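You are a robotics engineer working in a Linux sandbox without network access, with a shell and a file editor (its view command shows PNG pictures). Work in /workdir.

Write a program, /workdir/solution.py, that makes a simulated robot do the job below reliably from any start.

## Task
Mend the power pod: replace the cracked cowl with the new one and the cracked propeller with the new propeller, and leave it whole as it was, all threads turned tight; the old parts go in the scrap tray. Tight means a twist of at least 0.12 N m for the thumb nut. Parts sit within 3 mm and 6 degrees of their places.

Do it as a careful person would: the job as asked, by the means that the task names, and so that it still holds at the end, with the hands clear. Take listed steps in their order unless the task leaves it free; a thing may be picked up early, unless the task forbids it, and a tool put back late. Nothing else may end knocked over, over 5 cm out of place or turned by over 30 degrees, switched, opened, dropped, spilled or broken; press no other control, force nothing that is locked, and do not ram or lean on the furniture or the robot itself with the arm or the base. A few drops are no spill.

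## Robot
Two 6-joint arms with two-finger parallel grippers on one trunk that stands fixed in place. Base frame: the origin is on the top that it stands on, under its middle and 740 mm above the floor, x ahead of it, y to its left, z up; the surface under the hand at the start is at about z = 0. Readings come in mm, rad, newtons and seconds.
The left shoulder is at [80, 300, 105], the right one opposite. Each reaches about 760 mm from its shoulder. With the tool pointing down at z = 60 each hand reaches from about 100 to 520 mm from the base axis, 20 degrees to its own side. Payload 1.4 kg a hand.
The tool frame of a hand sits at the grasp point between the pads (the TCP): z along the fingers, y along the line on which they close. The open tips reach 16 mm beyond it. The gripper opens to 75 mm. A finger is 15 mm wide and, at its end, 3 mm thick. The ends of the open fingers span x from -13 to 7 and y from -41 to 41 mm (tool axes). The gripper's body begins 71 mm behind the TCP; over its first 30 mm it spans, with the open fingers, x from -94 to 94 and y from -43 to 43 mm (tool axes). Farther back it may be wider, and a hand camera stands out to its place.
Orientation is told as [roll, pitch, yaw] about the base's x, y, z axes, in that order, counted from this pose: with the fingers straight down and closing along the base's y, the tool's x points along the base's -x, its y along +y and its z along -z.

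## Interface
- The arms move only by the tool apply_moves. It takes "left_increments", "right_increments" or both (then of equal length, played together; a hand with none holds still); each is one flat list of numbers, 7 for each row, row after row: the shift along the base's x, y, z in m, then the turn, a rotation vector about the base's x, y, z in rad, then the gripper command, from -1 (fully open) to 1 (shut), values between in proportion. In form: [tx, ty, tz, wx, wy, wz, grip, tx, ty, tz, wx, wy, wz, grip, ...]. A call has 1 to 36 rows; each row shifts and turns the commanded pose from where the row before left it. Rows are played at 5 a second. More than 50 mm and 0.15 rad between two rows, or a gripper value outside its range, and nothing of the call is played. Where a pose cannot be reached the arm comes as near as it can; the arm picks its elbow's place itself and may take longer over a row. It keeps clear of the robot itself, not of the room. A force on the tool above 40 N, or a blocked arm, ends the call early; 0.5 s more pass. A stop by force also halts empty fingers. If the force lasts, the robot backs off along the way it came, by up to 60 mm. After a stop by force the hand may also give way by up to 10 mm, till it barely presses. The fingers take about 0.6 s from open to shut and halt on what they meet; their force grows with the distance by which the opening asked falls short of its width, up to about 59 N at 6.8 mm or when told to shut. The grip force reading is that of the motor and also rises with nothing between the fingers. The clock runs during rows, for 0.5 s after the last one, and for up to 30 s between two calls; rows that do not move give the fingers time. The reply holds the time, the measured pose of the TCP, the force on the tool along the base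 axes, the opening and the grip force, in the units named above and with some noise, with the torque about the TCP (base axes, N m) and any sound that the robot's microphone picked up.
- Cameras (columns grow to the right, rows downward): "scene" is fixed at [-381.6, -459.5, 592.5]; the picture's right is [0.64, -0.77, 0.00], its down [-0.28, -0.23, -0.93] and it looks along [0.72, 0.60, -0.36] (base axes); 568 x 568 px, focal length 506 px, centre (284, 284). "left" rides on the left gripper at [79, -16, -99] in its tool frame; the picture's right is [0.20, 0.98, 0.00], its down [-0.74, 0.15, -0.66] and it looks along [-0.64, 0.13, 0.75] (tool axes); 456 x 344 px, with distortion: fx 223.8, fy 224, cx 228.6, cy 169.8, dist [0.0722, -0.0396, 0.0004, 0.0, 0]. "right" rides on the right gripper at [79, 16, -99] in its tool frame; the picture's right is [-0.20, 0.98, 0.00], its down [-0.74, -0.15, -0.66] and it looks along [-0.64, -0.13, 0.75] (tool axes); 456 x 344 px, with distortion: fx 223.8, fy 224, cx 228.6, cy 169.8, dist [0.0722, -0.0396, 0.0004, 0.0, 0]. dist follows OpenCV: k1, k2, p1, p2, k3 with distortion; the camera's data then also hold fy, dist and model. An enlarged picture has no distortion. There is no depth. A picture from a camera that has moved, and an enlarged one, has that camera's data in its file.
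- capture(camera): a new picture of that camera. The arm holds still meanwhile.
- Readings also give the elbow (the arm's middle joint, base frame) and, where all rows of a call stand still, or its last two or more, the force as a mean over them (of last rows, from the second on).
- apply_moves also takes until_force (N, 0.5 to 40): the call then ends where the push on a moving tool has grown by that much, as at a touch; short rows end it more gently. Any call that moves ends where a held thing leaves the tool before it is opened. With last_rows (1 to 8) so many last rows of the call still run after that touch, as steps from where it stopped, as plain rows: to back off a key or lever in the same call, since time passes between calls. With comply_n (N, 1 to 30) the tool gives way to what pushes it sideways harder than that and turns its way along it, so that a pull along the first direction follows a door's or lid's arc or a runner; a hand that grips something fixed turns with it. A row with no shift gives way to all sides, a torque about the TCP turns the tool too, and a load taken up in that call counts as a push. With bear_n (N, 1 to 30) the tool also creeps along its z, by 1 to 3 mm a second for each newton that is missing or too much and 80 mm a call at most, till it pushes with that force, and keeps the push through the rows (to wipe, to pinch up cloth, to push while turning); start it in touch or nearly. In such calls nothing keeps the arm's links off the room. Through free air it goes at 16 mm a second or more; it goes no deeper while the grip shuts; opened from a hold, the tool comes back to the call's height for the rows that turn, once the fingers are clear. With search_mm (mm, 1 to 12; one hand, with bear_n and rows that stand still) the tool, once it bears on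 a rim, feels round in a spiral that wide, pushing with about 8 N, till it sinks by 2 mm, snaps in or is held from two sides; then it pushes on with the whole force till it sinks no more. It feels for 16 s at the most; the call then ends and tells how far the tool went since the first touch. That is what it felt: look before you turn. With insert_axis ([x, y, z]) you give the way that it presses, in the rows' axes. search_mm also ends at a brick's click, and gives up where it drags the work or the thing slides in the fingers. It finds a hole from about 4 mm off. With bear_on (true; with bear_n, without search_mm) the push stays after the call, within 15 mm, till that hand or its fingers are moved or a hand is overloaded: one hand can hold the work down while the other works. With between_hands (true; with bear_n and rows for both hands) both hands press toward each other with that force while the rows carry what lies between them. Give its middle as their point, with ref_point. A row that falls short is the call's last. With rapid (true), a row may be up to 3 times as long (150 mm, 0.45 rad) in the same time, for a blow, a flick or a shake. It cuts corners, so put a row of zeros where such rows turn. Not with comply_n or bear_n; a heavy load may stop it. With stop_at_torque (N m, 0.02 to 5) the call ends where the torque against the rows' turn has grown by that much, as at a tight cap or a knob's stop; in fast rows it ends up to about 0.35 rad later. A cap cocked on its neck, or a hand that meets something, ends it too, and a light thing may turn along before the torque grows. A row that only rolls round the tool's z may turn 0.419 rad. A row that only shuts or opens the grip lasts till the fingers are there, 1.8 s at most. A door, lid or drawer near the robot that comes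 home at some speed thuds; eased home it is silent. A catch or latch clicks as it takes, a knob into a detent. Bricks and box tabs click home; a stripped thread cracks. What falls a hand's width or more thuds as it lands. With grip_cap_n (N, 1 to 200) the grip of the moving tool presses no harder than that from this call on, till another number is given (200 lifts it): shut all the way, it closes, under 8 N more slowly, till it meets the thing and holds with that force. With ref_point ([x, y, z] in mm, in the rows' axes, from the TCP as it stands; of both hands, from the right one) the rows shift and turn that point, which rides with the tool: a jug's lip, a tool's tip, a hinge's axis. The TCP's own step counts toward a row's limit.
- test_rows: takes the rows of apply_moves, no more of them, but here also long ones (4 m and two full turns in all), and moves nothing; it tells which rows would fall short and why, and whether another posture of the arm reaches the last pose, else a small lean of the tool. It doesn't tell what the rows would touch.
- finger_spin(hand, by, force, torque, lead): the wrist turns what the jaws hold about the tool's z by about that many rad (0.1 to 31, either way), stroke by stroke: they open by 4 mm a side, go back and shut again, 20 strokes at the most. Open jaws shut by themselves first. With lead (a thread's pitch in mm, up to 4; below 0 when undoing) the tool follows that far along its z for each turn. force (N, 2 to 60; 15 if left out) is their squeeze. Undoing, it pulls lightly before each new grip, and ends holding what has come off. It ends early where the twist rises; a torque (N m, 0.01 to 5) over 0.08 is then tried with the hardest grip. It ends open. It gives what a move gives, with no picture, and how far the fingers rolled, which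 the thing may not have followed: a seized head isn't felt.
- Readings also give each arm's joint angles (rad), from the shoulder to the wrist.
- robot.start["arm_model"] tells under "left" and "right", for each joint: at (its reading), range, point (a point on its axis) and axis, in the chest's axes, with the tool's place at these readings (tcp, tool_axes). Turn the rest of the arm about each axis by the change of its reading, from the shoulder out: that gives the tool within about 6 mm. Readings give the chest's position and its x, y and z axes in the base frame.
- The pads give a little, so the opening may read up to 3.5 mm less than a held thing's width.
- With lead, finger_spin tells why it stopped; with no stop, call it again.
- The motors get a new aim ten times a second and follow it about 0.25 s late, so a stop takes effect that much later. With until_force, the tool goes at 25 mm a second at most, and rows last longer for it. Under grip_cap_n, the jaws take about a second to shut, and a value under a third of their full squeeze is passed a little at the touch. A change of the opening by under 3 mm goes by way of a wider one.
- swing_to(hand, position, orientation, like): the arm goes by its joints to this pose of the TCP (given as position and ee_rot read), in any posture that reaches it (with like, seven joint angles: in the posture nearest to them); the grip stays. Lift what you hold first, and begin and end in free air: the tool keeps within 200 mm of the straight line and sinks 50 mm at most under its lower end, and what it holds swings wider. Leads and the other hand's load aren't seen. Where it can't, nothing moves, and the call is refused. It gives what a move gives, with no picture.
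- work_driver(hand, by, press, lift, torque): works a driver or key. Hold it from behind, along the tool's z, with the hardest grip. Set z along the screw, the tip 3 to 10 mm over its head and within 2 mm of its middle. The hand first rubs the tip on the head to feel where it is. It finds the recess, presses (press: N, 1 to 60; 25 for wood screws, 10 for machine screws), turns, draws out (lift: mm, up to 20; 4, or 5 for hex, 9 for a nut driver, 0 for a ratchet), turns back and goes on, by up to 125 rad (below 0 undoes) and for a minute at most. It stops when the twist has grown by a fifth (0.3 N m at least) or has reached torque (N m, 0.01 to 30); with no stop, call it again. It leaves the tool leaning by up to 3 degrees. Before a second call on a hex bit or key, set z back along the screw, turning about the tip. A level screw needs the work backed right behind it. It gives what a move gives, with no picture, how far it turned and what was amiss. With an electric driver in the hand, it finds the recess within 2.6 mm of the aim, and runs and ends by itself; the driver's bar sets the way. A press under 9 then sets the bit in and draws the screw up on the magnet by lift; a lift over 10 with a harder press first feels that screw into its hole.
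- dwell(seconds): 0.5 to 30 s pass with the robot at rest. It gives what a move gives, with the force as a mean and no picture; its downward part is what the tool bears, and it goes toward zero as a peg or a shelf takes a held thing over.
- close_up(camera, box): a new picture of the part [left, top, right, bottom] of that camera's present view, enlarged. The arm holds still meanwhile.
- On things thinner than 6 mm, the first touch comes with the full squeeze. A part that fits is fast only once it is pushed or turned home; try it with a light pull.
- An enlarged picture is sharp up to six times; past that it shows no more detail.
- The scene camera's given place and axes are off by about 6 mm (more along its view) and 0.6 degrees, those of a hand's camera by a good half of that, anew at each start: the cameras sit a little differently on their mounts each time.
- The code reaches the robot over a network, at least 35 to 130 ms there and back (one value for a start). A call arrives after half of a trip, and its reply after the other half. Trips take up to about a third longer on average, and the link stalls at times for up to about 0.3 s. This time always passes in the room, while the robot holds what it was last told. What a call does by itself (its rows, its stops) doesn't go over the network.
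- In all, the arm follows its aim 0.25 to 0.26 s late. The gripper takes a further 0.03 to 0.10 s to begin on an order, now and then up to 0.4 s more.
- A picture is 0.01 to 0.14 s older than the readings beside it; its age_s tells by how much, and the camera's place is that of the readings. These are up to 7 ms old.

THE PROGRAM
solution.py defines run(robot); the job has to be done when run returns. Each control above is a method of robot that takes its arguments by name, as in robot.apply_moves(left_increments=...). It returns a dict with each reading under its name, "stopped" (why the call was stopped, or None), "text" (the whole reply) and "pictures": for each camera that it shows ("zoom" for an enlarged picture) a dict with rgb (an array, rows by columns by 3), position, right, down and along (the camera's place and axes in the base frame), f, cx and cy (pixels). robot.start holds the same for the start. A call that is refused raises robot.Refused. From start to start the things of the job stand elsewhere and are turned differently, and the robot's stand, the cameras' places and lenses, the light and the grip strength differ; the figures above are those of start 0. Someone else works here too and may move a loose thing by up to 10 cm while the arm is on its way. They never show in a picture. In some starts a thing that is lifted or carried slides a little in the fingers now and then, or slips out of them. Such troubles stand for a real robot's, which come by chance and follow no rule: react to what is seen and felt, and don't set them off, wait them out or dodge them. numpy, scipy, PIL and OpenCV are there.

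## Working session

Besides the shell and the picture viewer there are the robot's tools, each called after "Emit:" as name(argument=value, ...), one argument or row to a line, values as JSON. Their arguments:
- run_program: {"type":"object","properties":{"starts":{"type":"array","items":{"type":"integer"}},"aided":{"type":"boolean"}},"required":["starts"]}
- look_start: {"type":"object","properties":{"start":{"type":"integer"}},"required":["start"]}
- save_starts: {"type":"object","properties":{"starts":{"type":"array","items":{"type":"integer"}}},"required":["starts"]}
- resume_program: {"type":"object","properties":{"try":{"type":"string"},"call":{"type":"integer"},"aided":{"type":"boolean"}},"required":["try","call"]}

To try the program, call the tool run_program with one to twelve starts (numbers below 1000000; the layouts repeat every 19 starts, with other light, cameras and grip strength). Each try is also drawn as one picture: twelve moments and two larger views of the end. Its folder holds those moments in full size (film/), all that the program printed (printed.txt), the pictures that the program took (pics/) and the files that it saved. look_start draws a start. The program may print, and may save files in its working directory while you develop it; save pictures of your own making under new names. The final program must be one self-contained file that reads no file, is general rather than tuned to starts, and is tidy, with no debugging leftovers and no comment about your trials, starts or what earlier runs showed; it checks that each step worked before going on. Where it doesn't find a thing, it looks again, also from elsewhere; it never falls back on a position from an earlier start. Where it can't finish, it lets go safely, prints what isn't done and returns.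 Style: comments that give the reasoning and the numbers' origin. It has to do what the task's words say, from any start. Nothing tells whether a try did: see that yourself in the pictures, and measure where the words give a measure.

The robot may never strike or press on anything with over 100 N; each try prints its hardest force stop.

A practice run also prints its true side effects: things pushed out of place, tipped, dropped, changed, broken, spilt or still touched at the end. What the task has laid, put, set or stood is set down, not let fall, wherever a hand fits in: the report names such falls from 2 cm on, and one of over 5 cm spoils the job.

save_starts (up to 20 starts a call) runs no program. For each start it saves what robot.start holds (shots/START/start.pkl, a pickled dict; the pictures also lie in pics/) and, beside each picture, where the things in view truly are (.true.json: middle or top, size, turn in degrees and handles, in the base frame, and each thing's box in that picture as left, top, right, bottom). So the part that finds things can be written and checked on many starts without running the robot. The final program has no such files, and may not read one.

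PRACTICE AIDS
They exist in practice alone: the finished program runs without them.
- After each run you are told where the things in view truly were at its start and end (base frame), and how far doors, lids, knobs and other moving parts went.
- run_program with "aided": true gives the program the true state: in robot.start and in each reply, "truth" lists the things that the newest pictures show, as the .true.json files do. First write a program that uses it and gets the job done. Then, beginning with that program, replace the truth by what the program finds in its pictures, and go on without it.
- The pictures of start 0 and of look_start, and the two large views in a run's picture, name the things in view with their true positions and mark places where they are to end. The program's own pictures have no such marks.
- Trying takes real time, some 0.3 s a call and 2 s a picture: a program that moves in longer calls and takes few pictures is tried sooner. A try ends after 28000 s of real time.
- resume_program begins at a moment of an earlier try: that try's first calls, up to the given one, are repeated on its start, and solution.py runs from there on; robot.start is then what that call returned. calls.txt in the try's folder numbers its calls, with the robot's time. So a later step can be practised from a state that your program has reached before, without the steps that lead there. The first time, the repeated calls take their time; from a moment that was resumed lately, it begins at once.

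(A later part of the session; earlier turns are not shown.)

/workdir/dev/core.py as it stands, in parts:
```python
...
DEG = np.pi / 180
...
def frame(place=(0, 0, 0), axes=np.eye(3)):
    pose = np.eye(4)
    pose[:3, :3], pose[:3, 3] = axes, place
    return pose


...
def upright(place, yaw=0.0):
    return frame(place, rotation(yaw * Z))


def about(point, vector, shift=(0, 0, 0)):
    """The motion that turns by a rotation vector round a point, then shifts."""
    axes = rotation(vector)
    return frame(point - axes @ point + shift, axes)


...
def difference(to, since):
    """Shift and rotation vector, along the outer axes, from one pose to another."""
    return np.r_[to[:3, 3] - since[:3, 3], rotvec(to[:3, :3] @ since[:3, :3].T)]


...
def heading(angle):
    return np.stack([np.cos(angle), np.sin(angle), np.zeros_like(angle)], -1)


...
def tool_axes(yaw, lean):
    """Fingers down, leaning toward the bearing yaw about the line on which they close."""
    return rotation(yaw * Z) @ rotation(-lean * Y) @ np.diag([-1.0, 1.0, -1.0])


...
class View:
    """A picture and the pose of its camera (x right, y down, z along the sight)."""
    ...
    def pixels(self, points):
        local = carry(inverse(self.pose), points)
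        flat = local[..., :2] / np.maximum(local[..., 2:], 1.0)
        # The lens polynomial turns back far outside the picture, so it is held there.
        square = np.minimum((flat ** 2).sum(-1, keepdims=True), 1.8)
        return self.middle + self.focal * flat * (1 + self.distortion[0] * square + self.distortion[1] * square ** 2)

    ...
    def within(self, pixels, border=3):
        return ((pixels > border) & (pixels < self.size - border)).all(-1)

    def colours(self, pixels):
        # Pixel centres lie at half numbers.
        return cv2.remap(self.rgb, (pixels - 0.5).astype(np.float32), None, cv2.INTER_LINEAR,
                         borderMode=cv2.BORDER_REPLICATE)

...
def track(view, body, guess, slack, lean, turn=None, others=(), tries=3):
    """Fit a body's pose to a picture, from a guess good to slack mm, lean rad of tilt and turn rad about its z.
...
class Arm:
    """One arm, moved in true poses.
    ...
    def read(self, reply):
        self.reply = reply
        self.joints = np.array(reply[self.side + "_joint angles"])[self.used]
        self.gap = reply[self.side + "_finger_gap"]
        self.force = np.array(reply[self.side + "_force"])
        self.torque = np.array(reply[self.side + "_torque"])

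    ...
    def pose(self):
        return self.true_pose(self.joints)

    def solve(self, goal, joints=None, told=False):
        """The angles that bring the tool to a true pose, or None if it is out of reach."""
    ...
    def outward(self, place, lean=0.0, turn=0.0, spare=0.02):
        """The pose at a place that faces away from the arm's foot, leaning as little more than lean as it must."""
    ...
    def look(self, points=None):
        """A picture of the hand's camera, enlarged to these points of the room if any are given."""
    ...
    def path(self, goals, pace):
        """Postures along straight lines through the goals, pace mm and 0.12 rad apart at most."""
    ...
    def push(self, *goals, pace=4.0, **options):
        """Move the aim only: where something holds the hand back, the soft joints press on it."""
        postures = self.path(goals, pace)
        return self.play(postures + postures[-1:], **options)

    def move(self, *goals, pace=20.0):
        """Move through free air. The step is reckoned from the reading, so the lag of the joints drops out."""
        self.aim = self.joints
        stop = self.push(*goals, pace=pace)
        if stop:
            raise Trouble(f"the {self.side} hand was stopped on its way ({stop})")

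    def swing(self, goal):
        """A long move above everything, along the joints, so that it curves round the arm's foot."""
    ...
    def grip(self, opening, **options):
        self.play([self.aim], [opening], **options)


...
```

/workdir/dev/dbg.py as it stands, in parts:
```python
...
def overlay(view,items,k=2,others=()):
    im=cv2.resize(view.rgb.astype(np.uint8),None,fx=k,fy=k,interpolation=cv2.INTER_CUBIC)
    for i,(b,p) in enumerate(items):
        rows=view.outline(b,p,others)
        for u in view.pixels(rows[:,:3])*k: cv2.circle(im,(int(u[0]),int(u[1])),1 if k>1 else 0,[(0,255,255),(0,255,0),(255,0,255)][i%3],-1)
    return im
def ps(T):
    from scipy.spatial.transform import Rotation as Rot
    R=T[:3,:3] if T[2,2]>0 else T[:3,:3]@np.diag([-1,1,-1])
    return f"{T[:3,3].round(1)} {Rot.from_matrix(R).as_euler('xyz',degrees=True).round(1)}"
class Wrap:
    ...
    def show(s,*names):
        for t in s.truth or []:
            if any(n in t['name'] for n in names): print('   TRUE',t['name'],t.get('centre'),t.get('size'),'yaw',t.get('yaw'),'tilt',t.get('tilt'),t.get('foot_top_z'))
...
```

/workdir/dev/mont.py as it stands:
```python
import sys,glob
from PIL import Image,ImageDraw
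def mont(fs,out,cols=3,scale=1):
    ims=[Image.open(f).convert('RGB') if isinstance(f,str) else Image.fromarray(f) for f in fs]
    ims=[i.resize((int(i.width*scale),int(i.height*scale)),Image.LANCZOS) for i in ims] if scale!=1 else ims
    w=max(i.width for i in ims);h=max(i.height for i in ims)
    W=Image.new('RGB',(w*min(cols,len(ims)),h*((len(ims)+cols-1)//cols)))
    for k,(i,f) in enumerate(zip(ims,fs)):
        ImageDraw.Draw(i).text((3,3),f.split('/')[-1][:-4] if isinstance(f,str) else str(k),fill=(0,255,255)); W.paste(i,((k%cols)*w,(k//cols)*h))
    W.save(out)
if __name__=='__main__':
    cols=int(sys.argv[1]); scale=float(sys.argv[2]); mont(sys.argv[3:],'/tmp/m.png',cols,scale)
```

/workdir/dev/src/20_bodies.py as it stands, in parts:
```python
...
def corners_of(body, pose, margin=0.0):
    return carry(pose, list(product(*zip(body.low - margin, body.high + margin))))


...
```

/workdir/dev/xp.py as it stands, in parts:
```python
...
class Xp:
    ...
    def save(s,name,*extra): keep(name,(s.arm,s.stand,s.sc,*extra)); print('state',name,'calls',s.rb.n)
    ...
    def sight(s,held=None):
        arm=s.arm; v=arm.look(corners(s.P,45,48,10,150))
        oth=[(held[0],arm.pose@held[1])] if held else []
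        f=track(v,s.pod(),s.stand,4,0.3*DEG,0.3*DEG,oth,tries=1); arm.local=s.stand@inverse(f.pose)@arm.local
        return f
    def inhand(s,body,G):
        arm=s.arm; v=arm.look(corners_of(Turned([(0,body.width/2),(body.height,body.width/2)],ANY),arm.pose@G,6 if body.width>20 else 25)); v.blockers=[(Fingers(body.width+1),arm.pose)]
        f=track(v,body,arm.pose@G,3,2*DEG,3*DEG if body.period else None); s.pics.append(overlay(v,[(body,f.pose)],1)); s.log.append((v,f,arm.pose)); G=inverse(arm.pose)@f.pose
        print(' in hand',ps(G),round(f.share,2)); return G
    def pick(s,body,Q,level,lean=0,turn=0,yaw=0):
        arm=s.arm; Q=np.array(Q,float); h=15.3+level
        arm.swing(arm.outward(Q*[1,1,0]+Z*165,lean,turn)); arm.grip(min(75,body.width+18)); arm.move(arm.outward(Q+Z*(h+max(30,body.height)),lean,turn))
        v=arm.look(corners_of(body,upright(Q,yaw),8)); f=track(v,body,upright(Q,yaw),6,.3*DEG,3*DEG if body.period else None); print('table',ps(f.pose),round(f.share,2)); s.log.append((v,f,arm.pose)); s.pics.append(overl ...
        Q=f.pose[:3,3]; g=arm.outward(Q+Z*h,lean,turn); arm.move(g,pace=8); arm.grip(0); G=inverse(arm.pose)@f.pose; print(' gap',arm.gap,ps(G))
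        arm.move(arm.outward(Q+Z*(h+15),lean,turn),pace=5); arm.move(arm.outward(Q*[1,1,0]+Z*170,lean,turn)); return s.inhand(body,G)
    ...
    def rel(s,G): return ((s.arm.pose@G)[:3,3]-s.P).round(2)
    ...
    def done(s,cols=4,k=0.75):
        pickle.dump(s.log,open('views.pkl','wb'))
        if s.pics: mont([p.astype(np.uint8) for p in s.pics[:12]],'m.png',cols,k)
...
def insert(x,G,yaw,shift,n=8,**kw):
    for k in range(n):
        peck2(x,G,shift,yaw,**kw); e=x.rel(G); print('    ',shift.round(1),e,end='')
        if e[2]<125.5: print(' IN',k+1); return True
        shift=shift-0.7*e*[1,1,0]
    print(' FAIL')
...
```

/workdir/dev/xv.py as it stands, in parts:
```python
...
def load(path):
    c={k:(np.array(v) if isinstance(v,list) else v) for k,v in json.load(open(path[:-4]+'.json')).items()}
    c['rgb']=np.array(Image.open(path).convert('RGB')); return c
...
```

View /tmp/m.png

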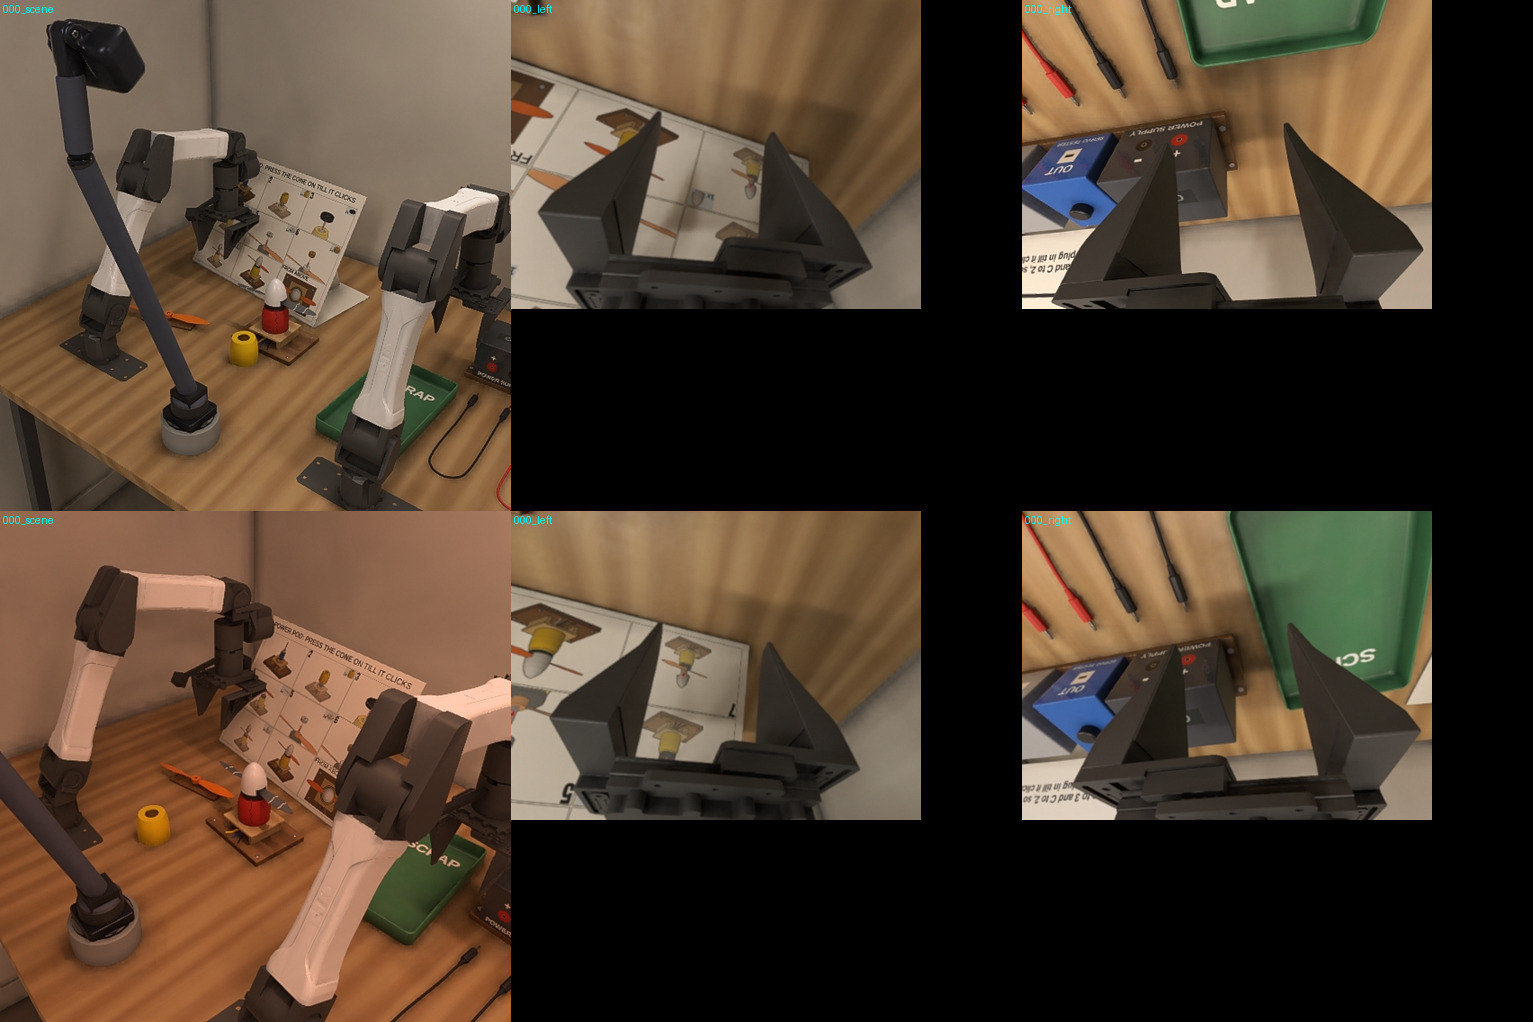

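```bash
cd /workdir; cat > solution.py <<'E'
import sys; sys.path.insert(0,'/workdir/dev')
from xp import *
def run(robot):
    x=Xp(robot,'i',291); arm=x.arm; x.mounted=x.extra[1]; P=x.P; rb=x.rb
    g0=arm.outward(P+Z*133); S=100*DEG
    at=lambda a,dz: about(P,a*Z,Z*dz)@g0
    rb.loud=True
    arm.move(at(S,0)); arm.grip(0)
    print(arm.push(*[at(a,0) for a in np.linspace(S,-S,30)[1:]],stop_at_torque=0.15))
    here=arm.pose
    for k in range(1,14):
        arm.push(about(P,-k*1.5*DEG*Z)@here); print(k,ps(arm.pose))
        if arm.torque[2]>0.4: break
    arm.push(arm.pose); arm.grip(40)
    rb.loud=False
    arm.move(frame(Z*30)@arm.pose); arm.move(at(0,30)); x.mounted.append((NUT,frame(Z*114))); x.sight(); rb.show('nut','new prop')
    Q=np.array([228,382,0.]); 
    for turn in(90,50):
        arm.swing(arm.outward(Q+Z*(150 if turn==90 else 100),0,turn*DEG))
        v=arm.look(corners_of(CONE,upright(Q),8)); f=track(v,CONE,upright(Q,24*DEG),6,.3*DEG,5*DEG); print(ps(f.pose),f.share); x.pics.append(overlay(v,[(CONE,f.pose)],1)); x.log.append((v,f,arm.pose))
    arm.move(arm.outward(Q+Z*150))
    G=x.pick(CONE,Q,12,0,0,24*DEG); rb.show('cone')
    arm.swing(arm.outward(P+Z*170)); arm.move(x.at(G,133,yaw=0)); x.sight((CONE,G)); arm.move(x.at(G,112,yaw=0),pace=6);  x.sight((CONE,G)); print(x.rel(G)); x.save('j',G,x.mounted)
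    rb.loud=True; arm.aim=arm.joints
    for z in(105,102,99,96,93,90,86,82):
        arm.push(x.at(G,z,yaw=0)); print(z,ps(arm.pose@G))
        if 'heard' in rb.last: break
    x.inhand(CONE,G); rb.show('cone')
    arm.push(x.at(G,98,yaw=0)); arm.grip(70); arm.push(x.at(G,130,yaw=0)); x.sight(); rb.show('cone','prop')
    x.done(3,1)
E
```

```text
(no output)
```

Emit:
resume_program(
  try="022_start1",
  call=291,
  aided=true,
)

```text
start 1: the program crashed; ended at 537 s after 9 calls; force stops 0; side effects: none; picture: runs/024_start1/film.png
truly, at the start (base frame, mm): new cowl middle [417.0, 441.0, 26.0], turned -155.0 degrees; spinner backplate middle [367.0, 305.0, 95.0], turned -90.0 degrees; new propeller middle [253.0, 534.0, 20.0], turned -77.0 degrees; spinner cone middle [367.0, 305.0, 124.0], turned -90.0 degrees; cracked cowl middle [367.0, 305.0, 62.0], turned -90.0 degrees; cracked propeller middle [367.0, 305.0, 103.0], turned -90.0 degrees; scrap top [483.0, 133.0, 4.0], turned -98.0 degrees; red plug middle [434.0, -275.0, 6.0], turned -90.0 degrees; orange plug middle [430.0, -330.0, 6.0], turned -90.0 degrees; red plug middle [434.0, -215.0, 6.0], turned -90.0 degrees; red lead middle [313.0, -245.0, 3.0]; black plug middle [434.0, -160.0, 6.0], turned -90.0 degrees; scrap tray middle [483.0, 133.0, 15.0], turned -98.0 degrees; black lead middle [313.0, -130.0, 3.0]; black plug middle [434.0, -100.0, 6.0], turned -90.0 degrees; leaflet middle [657.0, 460.0, 133.0], turned -93.0 degrees
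truly, at the end (base frame, mm): new cowl middle [367.0, 305.0, 62.0], turned -175.0 degrees; spinner backplate middle [368.0, 305.0, 95.0], turned -92.0 degrees; new propeller middle [367.0, 305.0, 103.0], turned -90.0 degrees; thick washer middle [368.0, 305.0, 111.0], turned -90.0 degrees; thumb nut middle [367.0, 305.0, 119.0], turned -177.0 degrees; spinner cone middle [228.0, 382.0, 25.0], turned -66.0 degrees; cracked cowl middle [571.0, 134.0, 33.0], turned -28.0 degrees; red plug middle [434.0, -275.0, 6.0], turned -90.0 degrees; orange plug middle [430.0, -330.0, 6.0], turned -90.0 degrees; red plug middle [434.0, -215.0, 6.0], turned -90.0 degrees; red lead middle [313.0, -245.0, 3.0]; black plug middle [434.0, -160.0, 6.0], turned -90.0 degrees; black lead middle [313.0, -130.0, 3.0]; black plug middle [434.0, -100.0, 6.0], turned -90.0 degrees; scrap tray middle [483.0, 134.0, 15.0], turned -98.0 degrees; propeller rest middle [252.0, 534.0, 12.0], turned -77.0 degrees
#292 apply 515.8 [368.9, 307.1, 130.3] F [0.3, -0.1, -0.4] T [-0.02, 0.03, 0.05] gap 32.6 0.1  
#293 apply 516.8 [368.5, 306.7, 130.3] F [-0.6, -0.2, -0.8] T [-0.05, -0.05, 0.03] gap 19.6 57.3  
#294 apply 526.2 [369.1, 304.6, 129.7] F [5.3, -1.0, 1.5] T [0.53, -0.39, 0.14] gap 19.2 56.9  
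#295 apply 532.0 [367.8, 303.0, 129.1] F [0.6, 0.8, 1.6] T [-0.06, -0.07, 0.02] gap 19.1 56.9 stopped in row 14 (left hand): the torque grew by the amount asked; the commanded pose is now the measured one {'stopped in row 14 (left hand)': 'the torque grew by the amount asked; the commanded pose is now the measured one'}
stopped in row 14 (left hand): the torque grew by the amount asked; the commanded pose is now the measured one
#296 apply 533.1 [367.4, 303.2, 129.1] F [-0.8, -0.9, 0.0] T [0.18, -0.14, 0.28] gap 19.1 57.2  
1 [368.  303.3 130.9] [ -0.8  -0.3 -67.2]
#297 apply 534.1 [367.3, 302.9, 129.2] F [2.1, -1.1, 0.7] T [0.21, 0.04, 0.45] gap 19.1 56.6  
2 [367.8 302.8 131. ] [ -0.6  -0.4 -67.5]
#298 apply 535.1 [367.3, 303.2, 129.2] F [-1.5, -0.1, -0.7] T [0.01, -0.14, 0.04] gap 19.1 56.6  
#299 apply 536.1 [367.0, 303.3, 129.2] F [2.2, -0.6, 1.2] T [0.04, -0.01, 0.06] gap 39.9 0.0  
Traceback (most recent call last):
  File "solution.py", line 16, in run
    arm.move(frame(Z*30)@arm.pose); arm.move(at(0,30)); x.mounted.append((NUT,frame(Z*114))); x.sight(); rb.show('nut','new prop')
                                    ~~~~~~~~^^^^^^^^^^
  File "/workdir/dev/core.py", line 757, in move
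    stop = self.push(*goals, pace=pace)
  File "/workdir/dev/core.py", line 751, in push
    postures = self.path(goals, pace)
  File "/workdir/dev/core.py", line 745, in path
    raise Trouble(f"the {self.side} hand does not reach {np.round(goal[:3, 3])}")
core.Trouble: the left hand does not reach [367. 305. 163.]
```

```bash
cd /workdir; sed -i 's/arm.move(frame(Z\*30)@arm.pose); arm.move(at(0,30));/arm.move(frame(Z*16)@arm.pose); arm.move(arm.outward(P+Z*160));/' solution.py; grep -n "Z\*16" solution.py
```

```text
16:    arm.move(frame(Z*16)@arm.pose); arm.move(arm.outward(P+Z*160)); x.mounted.append((NUT,frame(Z*114))); x.sight(); rb.show('nut','new prop')
```

Emit:
resume_program(
  try="022_start1",
  call=291,
  aided=true,
)

```text
start 1: the program crashed; ended at 562 s after 26 calls; force stops 0; side effects: pp cone is still touched; picture: runs/025_start1/film.png
truly, at the start (base frame, mm): new cowl middle [417.0, 441.0, 26.0], turned -155.0 degrees; spinner backplate middle [367.0, 305.0, 95.0], turned -90.0 degrees; new propeller middle [253.0, 534.0, 20.0], turned -77.0 degrees; spinner cone middle [367.0, 305.0, 124.0], turned -90.0 degrees; cracked cowl middle [367.0, 305.0, 62.0], turned -90.0 degrees; cracked propeller middle [367.0, 305.0, 103.0], turned -90.0 degrees; scrap top [483.0, 133.0, 4.0], turned -98.0 degrees; red plug middle [434.0, -275.0, 6.0], turned -90.0 degrees; orange plug middle [430.0, -330.0, 6.0], turned -90.0 degrees; red plug middle [434.0, -215.0, 6.0], turned -90.0 degrees; red lead middle [313.0, -245.0, 3.0]; black plug middle [434.0, -160.0, 6.0], turned -90.0 degrees; scrap tray middle [483.0, 133.0, 15.0], turned -98.0 degrees; black lead middle [313.0, -130.0, 3.0]; black plug middle [434.0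, -100.0, 6.0], turned -90.0 degrees; leaflet middle [657.0, 460.0, 133.0], turned -93.0 degrees
truly, at the end (base frame, mm): new cowl middle [367.0, 305.0, 62.0], turned -175.0 degrees; spinner backplate middle [368.0, 305.0, 95.0], turned -92.0 degrees; new propeller middle [367.0, 305.0, 103.0], turned -90.0 degrees; thick washer middle [368.0, 305.0, 111.0], turned -90.0 degrees; thumb nut middle [367.0, 305.0, 119.0], turned -177.0 degrees; spinner cone middle [367.0, 305.0, 170.0], turned -91.0 degrees; cracked propeller middle [466.0, 96.0, 24.0], turned -96.0 degrees; scrap top [483.0, 134.0, 4.0], turned -98.0 degrees; red plug middle [434.0, -275.0, 6.0], turned -90.0 degrees; orange plug middle [430.0, -330.0, 6.0], turned -90.0 degrees; red plug middle [434.0, -215.0, 6.0], turned -90.0 degrees; red lead middle [313.0, -245.0, 3.0]; black plug middle [434.0, -160.0, 6.0], turned -90.0 degrees; black lead middle [313.0, -130.0, 3.0]; black plug middle [434.0, -100.0, 6.0], turned -90.0 degrees; scrap tray middle [483.0, 134.0, 15.0], turned -98.0 degrees
 306.7, 130.3] F [-0.6, -0.2, -0.8] T [-0.05, -0.05, 0.03] gap 19.6 57.3  
#294 apply 525.9 [368.8, 303.7, 129.7] F [4.2, 0.4, 0.5] T [0.2, 0.1, 0.09] gap 19.2 56.9  
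#295 apply 531.6 [367.7, 303.5, 129.1] F [-1.3, 0.8, 0.4] T [-0.05, -0.13, 0.02] gap 19.1 56.9 stopped in row 14 (left hand): the torque grew by the amount asked; the commanded pose is now the measured one {'stopped in row 14 (left hand)': 'the torque grew by the amount asked; the commanded pose is now the measured one'}
stopped in row 14 (left hand): the torque grew by the amount asked; the commanded pose is now the measured one
#296 apply 532.6 [367.9, 303.0, 129.1] F [1.0, -1.8, 0.9] T [0.1, -0.08, 0.24] gap 19.1 57.0  
1 [368.7 302.6 130.8] [ -0.6  -0.4 -67.2]
#297 apply 533.6 [367.7, 303.0, 129.2] F [3.1, -0.7, 1.3] T [0.12, 0.06, 0.42] gap 19.1 56.9  
2 [368.2 302.7 130.9] [ -0.6  -0.4 -67.3]
#298 apply 534.6 [367.8, 302.8, 129.1] F [2.2, -0.1, 2.1] T [-0.05, 0.0, 0.09] gap 19.1 56.9  
#299 apply 535.6 [366.8, 303.0, 128.6] F [1.1, -0.3, 0.6] T [0.02, -0.02, 0.07] gap 39.9 0.0  
   TRUE new propeller [367.0, 305.0, 103.0] [196.0, 19.0, 9.0] yaw -90.0 tilt 0 [99.0, 108.0]
   TRUE thumb nut [367.0, 305.0, 119.0] [22.0, 22.0, 11.0] yaw -177.0 tilt 0 [114.0, 125.0]
[228.6 379.2  -1.8] [ 0.  -0.  24.6] 0.8471904101475728
[229.9 380.   -1.9] [ 0.  -0.1 23.9] 0.9012345679012346
table [229.9 380.8  -1.2] [ 0.  -0.1 23.6] 0.88
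 gap 43.5 [-0.4  0.4 27.7] [ 0.1 -0.   1.9]
 in hand [-0.9  0.1 27.7] [ 0.6 -0.4  1.8] 0.7
   TRUE spinner cone [232.0, 386.0, 171.0] [45.0, 46.0, 50.0] yaw -66.0 tilt 5 [144.0, 198.0]
Traceback (most recent call last):
  File "solution.py", line 23, in run
    arm.swing(arm.outward(P+Z*170)); arm.move(x.at(G,133,yaw=0)); x.sight((CONE,G)); arm.move(x.at(G,112,yaw=0),pace=6);  x.sight((CONE,G)); print(x.rel(G)); x.save('j',G,x.mounted)
                                     ~~~~~~~~^^^^^^^^^^^^^^^^^^^
  File "/workdir/dev/core.py", line 757, in move
    stop = self.push(*goals, pace=pace)
  File "/workdir/dev/core.py", line 751, in push
    postures = self.path(goals, pace)
  File "/workdir/dev/core.py", line 745, in path
    raise Trouble(f"the {self.side} hand does not reach {np.round(goal[:3, 3])}")
core.Trouble: the left hand does not reach [366. 305. 161.]
```

```bash
cd /workdir; python3 - <<'E'
s=open('solution.py').read()
s=s.replace("G=x.pick(CONE,Q,12,0,0,24*DEG)","G=x.pick(CONE,Q,12,10*DEG,0,24*DEG)").replace("for turn in(90,50):","for turn in():")
open('solution.py','w').write(s)
E
```

```text
(no output)
```

Emit:
resume_program(
  try="022_start1",
  call=291,
  aided=true,
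)

```text
start 1: the program ran to its end; ended at 572 s after 37 calls; force stops 0; side effects: none; picture: runs/026_start1/film.png
truly, at the start (base frame, mm): new cowl middle [417.0, 441.0, 26.0], turned -155.0 degrees; spinner backplate middle [367.0, 305.0, 95.0], turned -90.0 degrees; new propeller middle [253.0, 534.0, 20.0], turned -77.0 degrees; spinner cone middle [367.0, 305.0, 124.0], turned -90.0 degrees; cracked cowl middle [367.0, 305.0, 62.0], turned -90.0 degrees; cracked propeller middle [367.0, 305.0, 103.0], turned -90.0 degrees; scrap top [483.0, 133.0, 4.0], turned -98.0 degrees; red plug middle [434.0, -275.0, 6.0], turned -90.0 degrees; orange plug middle [430.0, -330.0, 6.0], turned -90.0 degrees; red plug middle [434.0, -215.0, 6.0], turned -90.0 degrees; red lead middle [313.0, -245.0, 3.0]; black plug middle [434.0, -160.0, 6.0], turned -90.0 degrees; scrap tray middle [483.0, 133.0, 15.0], turned -98.0 degrees; black lead middle [313.0, -130.0, 3.0]; black plug middle [434.0, -100.0, 6.0], turned -90.0 degrees; leaflet middle [657.0, 460.0, 133.0], turned -93.0 degrees
truly, at the end (base frame, mm): new cowl middle [367.0, 305.0, 62.0], turned -175.0 degrees; spinner backplate middle [368.0, 305.0, 95.0], turned -92.0 degrees; new propeller middle [367.0, 305.0, 103.0], turned -90.0 degrees; thick washer middle [368.0, 305.0, 111.0], turned -90.0 degrees; thumb nut middle [367.0, 305.0, 119.0], turned -177.0 degrees; spinner cone middle [367.0, 305.0, 124.0], turned -90.0 degrees; cracked propeller middle [466.0, 96.0, 24.0], turned -96.0 degrees; red plug middle [434.0, -275.0, 6.0], turned -90.0 degrees; orange plug middle [430.0, -330.0, 6.0], turned -90.0 degrees; red plug middle [434.0, -215.0, 6.0], turned -90.0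 degrees; red lead middle [313.0, -245.0, 3.0]; black plug middle [434.0, -160.0, 6.0], turned -90.0 degrees; black lead middle [313.0, -130.0, 3.0]; black plug middle [434.0, -100.0, 6.0], turned -90.0 degrees; scrap tray middle [483.0, 134.0, 15.0], turned -98.0 degrees; propeller rest middle [252.0, 534.0, 12.0], turned -77.0 degrees
he commanded pose is now the measured one
#296 apply 534.1 [367.6, 302.7, 128.9] F [1.1, -1.2, 0.3] T [0.04, -0.06, 0.2] gap 18.9 57.0  
1 [368.7 302.4 130.7] [ -0.4  -0.5 -67.7]
#297 apply 535.1 [367.3, 302.7, 129.0] F [0.2, 0.3, 0.6] T [-0.06, -0.22, 0.29] gap 18.9 56.8  
2 [368.3 302.8 130.8] [ -0.5  -0.4 -67.8]
#298 apply 536.1 [367.2, 302.7, 128.9] F [1.3, -1.4, -0.2] T [0.17, -0.05, 0.57] gap 18.9 56.6  
3 [368.1 302.6 130.6] [ -0.3  -0.6 -68.1]
#299 apply 537.1 [367.3, 303.4, 128.8] F [-3.0, 0.4, -0.8] T [0.07, -0.45, 0.14] gap 18.9 56.9  
#300 apply 538.1 [367.8, 303.3, 128.8] F [0.0, 0.2, 1.2] T [0.0, 0.0, 0.07] gap 40.1 0.0  
   TRUE new propeller [367.0, 305.0, 103.0] [196.0, 19.0, 9.0] yaw -90.0 tilt 0 [99.0, 108.0]
   TRUE thumb nut [367.0, 305.0, 119.0] [22.0, 22.0, 11.0] yaw -177.0 tilt 0 [114.0, 125.0]
table [231.1 380.8  -1.9] [-0.  -0.  23.6] 0.86
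 gap 43.2 [ 3.5  2.1 27.3] [0.1 9.9 1.4]
 in hand [ 3.8  0.2 27.4] [0.1 9.6 1.3] 0.68
   TRUE spinner cone [231.0, 385.0, 170.0] [45.0, 46.0, 50.0] yaw -66.0 tilt 0 [145.0, 195.0]
[ -0.4   -0.97 111.25]
state j calls 318
#319 apply 562.6 [367.5, 304.1, 132.4] F [1.8, 0.0, 0.6] T [0.03, 0.04, -0.01] gap 43.2 57.5  
105 [366.4 303.9 105.1] [ 0.1  0.1 -0.1]
#320 apply 563.6 [367.1, 303.6, 129.6] F [-2.7, 0.7, -2.2] T [-0.02, -0.01, 0.02] gap 43.2 56.7  
102 [366.  303.6 102.1] [ 0.1  0.1 -0.1]
#321 apply 564.6 [367.7, 303.4, 126.9] F [0.9, 0.5, 0.3] T [0.02, 0.04, 0.02] gap 43.2 57.3  
99 [367.2 303.7  99.6] [ 0.1 -0.1 -0.1]
#322 apply 565.6 [367.8, 303.5, 126.5] F [1.6, 1.2, 2.8] T [-0.01, 0.04, 0.0] gap 43.2 56.8  
96 [367.2 303.7  99.1] [ 0.1 -0.1 -0.1]
#323 apply 566.6 [367.7, 304.0, 125.5] F [4.0, 0.0, 4.1] T [-0.15, 0.17, -0.01] gap 43.2 57.2  {'heard': 'snap'}
93 [367.3 303.7  98.7] [ 0.1 -0.3 -0.1]
 in hand [ 3.9  0.1 27.2] [0.2 9.6 1.4] 0.72
   TRUE spinner cone [367.0, 305.0, 124.0] [45.0, 46.0, 50.0] yaw -90.0 tilt 0 [99.0, 149.0]
#325 apply 568.0 [367.7, 304.1, 125.8] F [3.5, 0.0, 1.4] T [-0.11, 0.08, 0.0] gap 43.2 57.3  
#326 apply 569.0 [366.6, 304.3, 124.6] F [1.7, -0.2, 0.1] T [0.03, 0.01, 0.0] gap 69.4 0.0  
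#327 apply 571.6 [368.8, 304.3, 158.6] F [-1.4, -0.8, -0.5] T [0.03, -0.04, 0.01] gap 69.4 0.0  
   TRUE new propeller [367.0, 305.0, 103.0] [196.0, 19.0, 9.0] yaw -90.0 tilt 0 [99.0, 108.0]
   TRUE spinner cone [367.0, 305.0, 124.0] [45.0, 46.0, 50.0] yaw -90.0 tilt 0 [99.0, 149.0]
   TRUE cracked propeller [466.0, 96.0, 24.0] [196.0, 19.0, 9.0] yaw -96.0 tilt 26 [-2.0, 51.0]
```

```bash
cd /workdir
cat > /tmp/col.py <<'E'
import sys; sys.path.insert(0,'/workdir/dev')
from dbg import *
import glob
def truth(s,cam='scene'):
    t=json.load(open(f'/workdir/shots/{s}/pics/000_{cam}.true.json')); return t if isinstance(t,list) else [v for v in t.values() if isinstance(v,list)][0]
res={}
for s in sorted(int(d.split('/')[-1]) for d in glob.glob('/workdir/shots/*')):
    st=pickle.load(open(f'/workdir/shots/{s}/start.pkl','rb')); v=View(st['pictures']['scene'])
    g=np.stack(np.meshgrid(np.arange(130,430,8.),np.arange(-100,600,8.),[0.]),-1).reshape(-1,3); px=v.pixels(g); ok=v.within(px)
    L=np.log(v.colours(px[ok][None])[0]+6); tab=np.median(L,0); ch=lambda l:np.stack([l[...,0]-l[...,1],l[...,1]-l[...,2],l[...,1]],-1)
    tab=np.median(ch(L),0)
    res.setdefault('table',[]).append(tab); res.setdefault('tabmad',[]).append(np.median(abs(ch(L)-tab),0))
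    for t in truth(s):
        if 'box' in t and any(k in t['name'] for k in('cowl','cone','tray','new prop')):
            b=t['box']; im=np.log(v.rgb[b[1]:b[3],b[0]:b[2]]+6); c=ch(im).reshape(-1,3)-tab
            if 'prop' in t['name']: c=c[np.argsort(-c[:,1]-c[:,0])[:25]]
            else: h,w=im.shape[:2]; c=ch(im[h//3:h-h//4,w//4:w-w//4]).reshape(-1,3)-tab
            res.setdefault(t['name'],[]).append(np.median(c,0))
for k,x in res.items(): x=np.array(x); print(k,len(x),*[np.percentile(x[:,i],[0,15,50,85,100]) for i in range(3)])
V=pickle.load(open('/workdir/runs/015_start1/views.pkl','rb')); print(len(V),type(V[0]),[type(a) for a in V[0]])
E
python3 /tmp/col.py; ls runs/015_start1/pics | wc -l; ls runs/01[56]_start1/ runs/021_start1
```

```text
table 39 [0.17 0.18 0.22 0.27 0.52] [0.21 0.28 0.33 0.4  0.56] [4.34 4.57 4.68 4.82 4.92]
tabmad 39 [0.02 0.02 0.03 0.05 0.07] [0.02 0.02 0.03 0.04 0.05] [0.13 0.16 0.18 0.21 0.32]
new cowl 38 [-0.14 -0.02 -0.    0.02  0.06] [-0.25  1.13  1.37  1.46  1.63] [-0.33  0.05  0.31  0.46  0.53]
new propeller 39 [0.35 0.46 0.58 0.65 0.75] [0.22 0.64 1.27 1.39 1.55] [-1.37 -1.13 -0.86 -0.33 -0.01]
spinner cone 39 [-0.22 -0.2  -0.2  -0.17 -0.15] [-0.37 -0.35 -0.33 -0.31 -0.23] [0.2  0.51 0.63 0.71 0.78]
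cracked cowl 39 [0.98 1.01 1.05 1.07 1.12] [-0.23 -0.21 -0.19 -0.15 -0.09] [-1.4  -1.14 -0.99 -0.91 -0.83]
scrap tray 34 [-0.68 -0.66 -0.63 -0.22 -0.17] [-0.33 -0.21 -0.03 -0.01 -0.  ] [-0.4   0.    0.07  0.14  0.51]
40
runs/015_start1/:
calls.txt
film
film.png
m.png
pics
printed.txt
solution.py
views.pkl

runs/016_start1/:
calls.txt
film
film.png
m.png
pics
printed.txt
solution.py
views.pkl

runs/021_start1:
calls.txt
film
film.png
m.png
pics
printed.txt
solution.py
views.pklTraceback (most recent call last):
  File "/tmp/col.py", line 20, in <module>
    V=pickle.load(open('/workdir/runs/015_start1/views.pkl','rb')); print(len(V),type(V[0]),[type(a) for a in V[0]])
                                                                                                              ~^^^
TypeError: 'View' object is not iterable
```

```bash
cd /workdir; ls runs/015_start1/pics | tr '\n' ' '; python3 dev/mont.py 6 0.55 $(ls runs/015_start1/pics/*.png | head -18); python3 - <<'E'
import sys; sys.path.insert(0,'/workdir/dev')
from dbg import *
for r in('015','016','021','022'):
    V=pickle.load(open(f'/workdir/runs/{r}_start1/views.pkl','rb')); print(r,len(V),type(V[0]))
E
```

```text
128_zoom.json 128_zoom.png 130_zoom.json 130_zoom.png 137_zoom.json 137_zoom.png 142_zoom.json 142_zoom.png 147_zoom.json 147_zoom.png 154_zoom.json 154_zoom.png 158_zoom.json 158_zoom.png 164_zoom.json 164_zoom.png 171_zoom.json 171_zoom.png 175_zoom.json 175_zoom.png 181_zoom.json 181_zoom.png 187_zoom.json 187_zoom.png 191_zoom.json 191_zoom.png 197_zoom.json 197_zoom.png 206_zoom.json 206_zoom.png 207_zoom.json 207_zoom.png 209_zoom.json 209_zoom.png 210_zoom.json 210_zoom.png 212_zoom.json 212_zoom.png 213_zoom.json 213_zoom.png 015 19 <class 'core.View'>
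016 9 <class 'tuple'>
021 7 <class 'tuple'>Traceback (most recent call last):
  File "<stdin>", line 4, in <module>
IndexError: list index out of range
```

View /tmp/m.png

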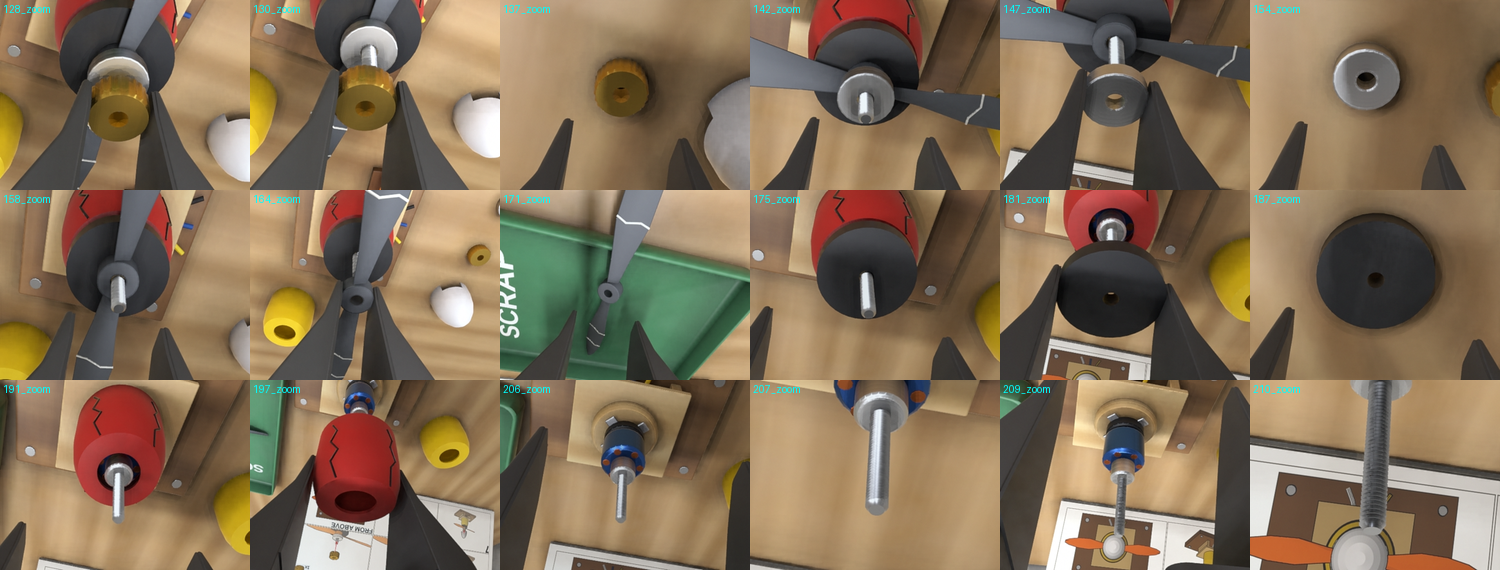

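```bash
cd /workdir; python3 - <<'E'
import numpy as np
from PIL import Image
np.set_printoptions(precision=2,suppress=True)
ch=lambda l:np.stack([l[...,0]-l[...,1],l[...,1]-l[...,2],l[...,1]],-1)
def s(n,x,y,r=12,t=(20,20)):
    im=np.log(np.array(Image.open(f'runs/015_start1/pics/{n}_zoom.png').convert('RGB'),float)+6); c=ch(im)
    x,y=int(x/0.55),int(y/0.55); t=[int(a/.55) for a in t]
    tab=np.median(c[t[1]-10:t[1]+10,t[0]-10:t[0]+10].reshape(-1,3),0); p=c[y-r:y+r,x-r:x+r].reshape(-1,3)-tab
    print(n,'tab',tab,'part',np.percentile(p,10,axis=0),np.median(p,0),np.percentile(p,90,axis=0))
s(137,120,85,30,(60,60)); s(154,115,78,40,(60,60)); s(187,125,80,50,(30,30)); s(171,130,25,10,(200,20)); s(171,190,100,20,(200,20)); s(164,202,115,20,(200,70)); s(164,230,66,8,(200,70)); s(164,38,120,20,(200,70)); s(197,110,70,20,(220,110))
E
```

```text
137 tab [0.18 0.26 5.02] part [ 0.05  0.56 -0.89] [ 0.07  0.61 -0.78] [ 0.23  0.91 -0.51]
154 tab [0.16 0.23 5.06] part [-0.15 -0.24 -0.99] [-0.14 -0.22 -0.38] [-0.02 -0.06 -0.15]
187 tab [0.17 0.23 5.  ] part [-0.19 -0.27 -1.17] [-0.17 -0.25 -1.11] [-0.15 -0.23 -1.07]
171 tab [0.16 0.22 5.15] part [-0.2  -0.29 -0.22] [-0.2  -0.28 -0.2 ] [-0.19 -0.27 -0.19]
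171 tab [0.16 0.22 5.15] part [-0.64  0.04 -0.2 ] [-0.61  0.06 -0.16] [-0.58  0.08 -0.11]
164 tab [0.2  0.33 5.05] part [-0.2  -0.35  0.25] [-0.19 -0.33  0.41] [-0.16 -0.31  0.5 ]
164 tab [0.2  0.33 5.05] part [-0.01  0.4  -1.08] [ 0.    0.46 -0.11] [ 0.2   1.11 -0.09]
164 tab [0.2  0.33 5.05] part [-0.03  1.24  0.01] [-0.01  1.38  0.19] [0.   1.49 0.25]
197 tab [0.18 0.31 5.  ] part [ 1.07 -0.23 -1.21] [ 1.1  -0.21 -1.15] [ 1.14 -0.19 -1.07]
```

```bash
cd /workdir; grep -l "rapid" runs/*/solution.py; cat runs/014_start1/solution.py | head -60; tail -25 runs/014_start1/printed.txt | cut -c1-200; sed -n 8,32p runs/022_start1/solution.py
```

```text
runs/014_start1/solution.py
runs/022_start1/solution.py
runs/023_start1/solution.py
import sys; sys.path.insert(0,'/workdir/dev')
from dbg import *
import time
def postures(arm,goals):
    out=[];j=arm.aim
    for g in goals:
        j=arm.solve(g,j); assert j is not None; out.append(j)
    return out
def run(robot):
    arm,stand,sc,z=fetch('d'); rb=arm.robot=Wrap(robot,90,False)
    P=stand[:3,3]; pics=[]
    g0=arm.outward(P+Z*131.5); S=100*DEG
    at=lambda a,dz: about(P,a*Z,Z*dz)@g0
    z=4.5
    arm.push(at(-S,z))
    pitch=1.0
    for k in range(20):
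        an=np.linspace(-S,S,10); t0=time.time()
        q=postures(arm,[at(a,z+pitch*(a+S)/2/np.pi) for a in an]+[at(S,z+5)]); z+=pitch*S/np.pi
        arm.play([q[0]]+q[1:]+q[-1:],[16]*12,rapid=True); t=rb.last
        print(k,round(131.5+z,1),ps(arm.pose),arm.force,arm.gap,t['left_gripper_force'],t['time_s'],round(time.time()-t0,1))
        if k%2==1 or k>8: v=arm.look(corners(P,20,20,105,140)); rb.show('nut'); pics.append(v.rgb)
        if arm.pose[2,3]>131.5+z+3: break
        q=postures(arm,[at(a,z) for a in an[::-1]])
        arm.play([q[0],q[0]]+q[1:]+q[-1:],[16]+[32]*11,rapid=True)
    rb.show('nut','cracked prop','washer','backp')
    keep('e',(arm,stand,sc,z)); print('calls',rb.n)
    mont([p.astype(np.uint8) for p in pics[-4:]],'m.png',2,1)
0 136.6 [366.7 304.2 137. ] [ 1.  -0.4 99.9] [-0.8 -0.1 -4.6] 19.8 37.9 192.7 3.2
1 137.1 [367.8 304.1 140.7] [  0.7  -0.1 100.3] [ 1.1 -0.3  0.1] 20.3 44.6 199.1 3.3
   TRUE thumb nut [367.0, 306.0, 128.0] [22.0, 22.0, 11.0] yaw -76.0 tilt 0 [123.0, 134.0]
   TRUE spinner backplate [367.0, 305.0, 95.0] [46.0, 46.0, 8.0] yaw -90.0 tilt 0 [91.0, 99.0]
   TRUE thick washer [367.0, 305.0, 111.0] [23.0, 23.0, 6.0] yaw -90.0 tilt 0 [108.0, 114.0]
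   TRUE thumb nut [367.0, 306.0, 128.0] [22.0, 22.0, 11.0] yaw -76.0 tilt 0 [123.0, 134.0]
   TRUE cracked propeller [367.0, 305.0, 103.0] [196.0, 19.0, 9.0] yaw -90.0 tilt 0 [99.0, 108.0]
calls 95
def run(robot):
    x=Xp(robot,'h',263); arm=x.arm; x.mounted=x.extra[1]; P=x.P; rb=x.rb
    g0=arm.outward(P+Z*131.3); S=100*DEG
    at=lambda a,dz: about(P,a*Z,Z*dz)@g0
    def height(z):
        x.sight((NUT,inverse(arm.pose)@upright(P+Z*z))); v=arm.look(corners(P,14,14,112,134)); f=track(v,NUT,upright(P+Z*z),3,.2*DEG); p=f.pose[:3,3]; d=p-v.eye
        t=((P-v.eye)[:2]@d[:2])/(d[:2]@d[:2]); print('  nut',(p-P).round(2),'on axis',(v.eye+t*d)[2].round(2),round(f.share,2)); rb.show('nut','new prop')
    arm.grip(32); z=6.0; arm.move(at(S,z)); height(120)
    for k in range(10):
        an=np.linspace(S,-S,10); arm.aim=arm.joints
        q=postures(arm,[at(a,z-1.5-(S-a)/2/np.pi) for a in an]); q0=arm.solve(at(S,z),arm.aim); z-=S/np.pi
        arm.play([q0,q0]+q+q[-1:],[32]+[16]*12,rapid=True)
        print(k,ps(arm.pose),arm.force,arm.torque,arm.gap,np.degrees(arm.joints-arm.aim)[5].round(1))
        q=postures(arm,[at(a,z) for a in an[::-1]])
        arm.play([arm.aim]+q[1:]+q[-1:],[32]*11,rapid=True)
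        if k in(1,9): height(114+z)
    x.save('i',None,x.mounted)
    rb.loud=True
    for k in range(3):
        arm.move(at(S,0.3)); arm.grip(0)
        st=arm.play(postures(arm,[at(a,0) for a in np.linspace(S,-S,35)]),stop_at_torque=0.15)
        print(ps(arm.pose),st)
        if st: break
        arm.grip(32)
    arm.play([arm.aim]*4); print(ps(arm.pose),{k:v for k,v in rb.last.items() if 'mean' in k})
```

```bash
cd /workdir; cat > solution.py <<'E'
import sys; sys.path.insert(0,'/workdir/dev')
from dbg import *
def run(robot):
    arm=Arm(robot,'left'); arm.move(arm.outward(arm.pose[:3,3]*[1,1,0]+Z*200)); arm.swing(arm.outward(arm.foot+220*heading(np.array(-.8))+Z*165))
    shown=0
    for z in(17,195):
      for psi in(0,45,90):
        out=[]
        for lean in(0,10,20,30):
            res='none'
            for r in(110,125,140,155,170,185,200,215):
                g=frame(arm.foot+r*heading(np.array(-.8))+Z*z,tool_axes(-.8-psi*DEG,lean*DEG))
                if arm.solve(g) is None: continue
                d=difference(g,arm.pose); t=robot.test_rows(left_increments=[float(v) for v in [*d[:3]/1000,*d[3:],-1]])
                bad=any('short' in k for k in t)
                if bad and shown<2: shown+=1; print(r,t['text'][:400])
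                if not bad: res=r; break
            first=next((r for r in range(80,260,5) if arm.solve(frame(arm.foot+r*heading(np.array(-.8))+Z*z,tool_axes(-.8-psi*DEG,lean*DEG))) is not None),None)
            out.append((lean,res,first))
        print(z,psi,out)
    print(np.degrees(arm.limits))
E
```

```text
(no output)
```

Emit:
run_program(
  starts=[1],
  aided=true,
)

```text
start 1: the program ran to its end; ended at 11 s after 65 calls; force stops 0; side effects: none; picture: runs/027_start1/film.png
truly, at the start (base frame, mm): new cowl middle [417.0, 441.0, 26.0], turned -155.0 degrees; spinner backplate middle [367.0, 305.0, 95.0], turned -90.0 degrees; new propeller middle [253.0, 534.0, 20.0], turned -77.0 degrees; spinner cone middle [367.0, 305.0, 124.0], turned -90.0 degrees; cracked cowl middle [367.0, 305.0, 62.0], turned -90.0 degrees; cracked propeller middle [367.0, 305.0, 103.0], turned -90.0 degrees; scrap top [483.0, 133.0, 4.0], turned -98.0 degrees; red plug middle [434.0, -275.0, 6.0], turned -90.0 degrees; orange plug middle [430.0, -330.0, 6.0], turned -90.0 degrees; red plug middle [434.0, -215.0, 6.0], turned -90.0 degrees; red lead middle [313.0, -245.0, 3.0]; black plug middle [434.0, -160.0, 6.0], turned -90.0 degrees; scrap tray middle [483.0, 133.0, 15.0], turned -98.0 degrees; black lead middle [313.0, -130.0, 3.0]; black plug middle [434.0, -100.0, 6.0], turned -90.0 degrees; leaflet middle [657.0, 460.0, 133.0], turned -93.0 degrees
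truly, at the end (base frame, mm): new cowl middle [417.0, 441.0, 26.0], turned -155.0 degrees; spinner backplate middle [367.0, 305.0, 95.0], turned -90.0 degrees; new propeller middle [253.0, 534.0, 20.0], turned -77.0 degrees; spinner cone middle [367.0, 305.0, 124.0], turned -90.0 degrees; cracked cowl middle [367.0, 305.0, 62.0], turned -90.0 degrees; cracked propeller middle [367.0, 305.0, 103.0], turned -90.0 degrees; scrap top [483.0, 133.0, 4.0], turned -98.0 degrees; red plug middle [434.0, -275.0, 6.0], turned -90.0 degrees; orange plug middle [430.0, -330.0, 6.0], turned -90.0 degrees; red plug middle [434.0, -215.0, 6.0], turned -90.0 degrees; red lead middle [313.0, -245.0, 3.0]; black plug middle [434.0, -160.0, 6.0], turned -90.0 degrees; black lead middle [313.0, -130.0, 3.0]; black plug middle [434.0, -100.0, 6.0], turned -90.0 degrees; scrap tray middle [483.0, 133.0, 15.0], turned -98.0 degrees; wiring chart middle [699.0, -435.0, 173.0], turned -90.0 degrees
110 left hand would fall short: row 1 (row 1: the arm would meet the robot's body; short by 58.0 mm and 0.0 rad; no clear posture reaches the last pose from here; it does with the tool turned by [0.384, 0.367, 0.0] rad about the base axes)
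125 left hand would fall short: row 1 (row 1: the arm would meet the robot's body; short by 46.0 mm and 0.0 rad; no clear posture reaches the last pose from here; it does with the tool turned by [0.0, 0.524, 0.0] rad about the base axes)
17 0 [(0, 170, 80), (10, 200, 80), (20, 215, 80), (30, 215, 80)]
17 45 [(0, 140, 80), (10, 140, 80), (20, 155, 80), (30, 155, 80)]
17 90 [(0, 155, 80), (10, 155, 80), (20, 155, 80), (30, 140, 110)]
195 0 [(0, 'none', None), (10, 170, 165), (20, 125, 115), (30, 110, 85)]
195 45 [(0, 'none', None), (10, 215, 210), (20, 170, 160), (30, 155, 150)]
195 90 [(0, 'none', None), (10, 'none', None), (20, 'none', None), (30, 'none', None)]
[[-146.28  171.28]
 [ -86.28  116.28]
 [   3.72  173.28]
 [ -86.28   86.28]
 [   3.72  176.28]
 [-116.28  116.28]]
```

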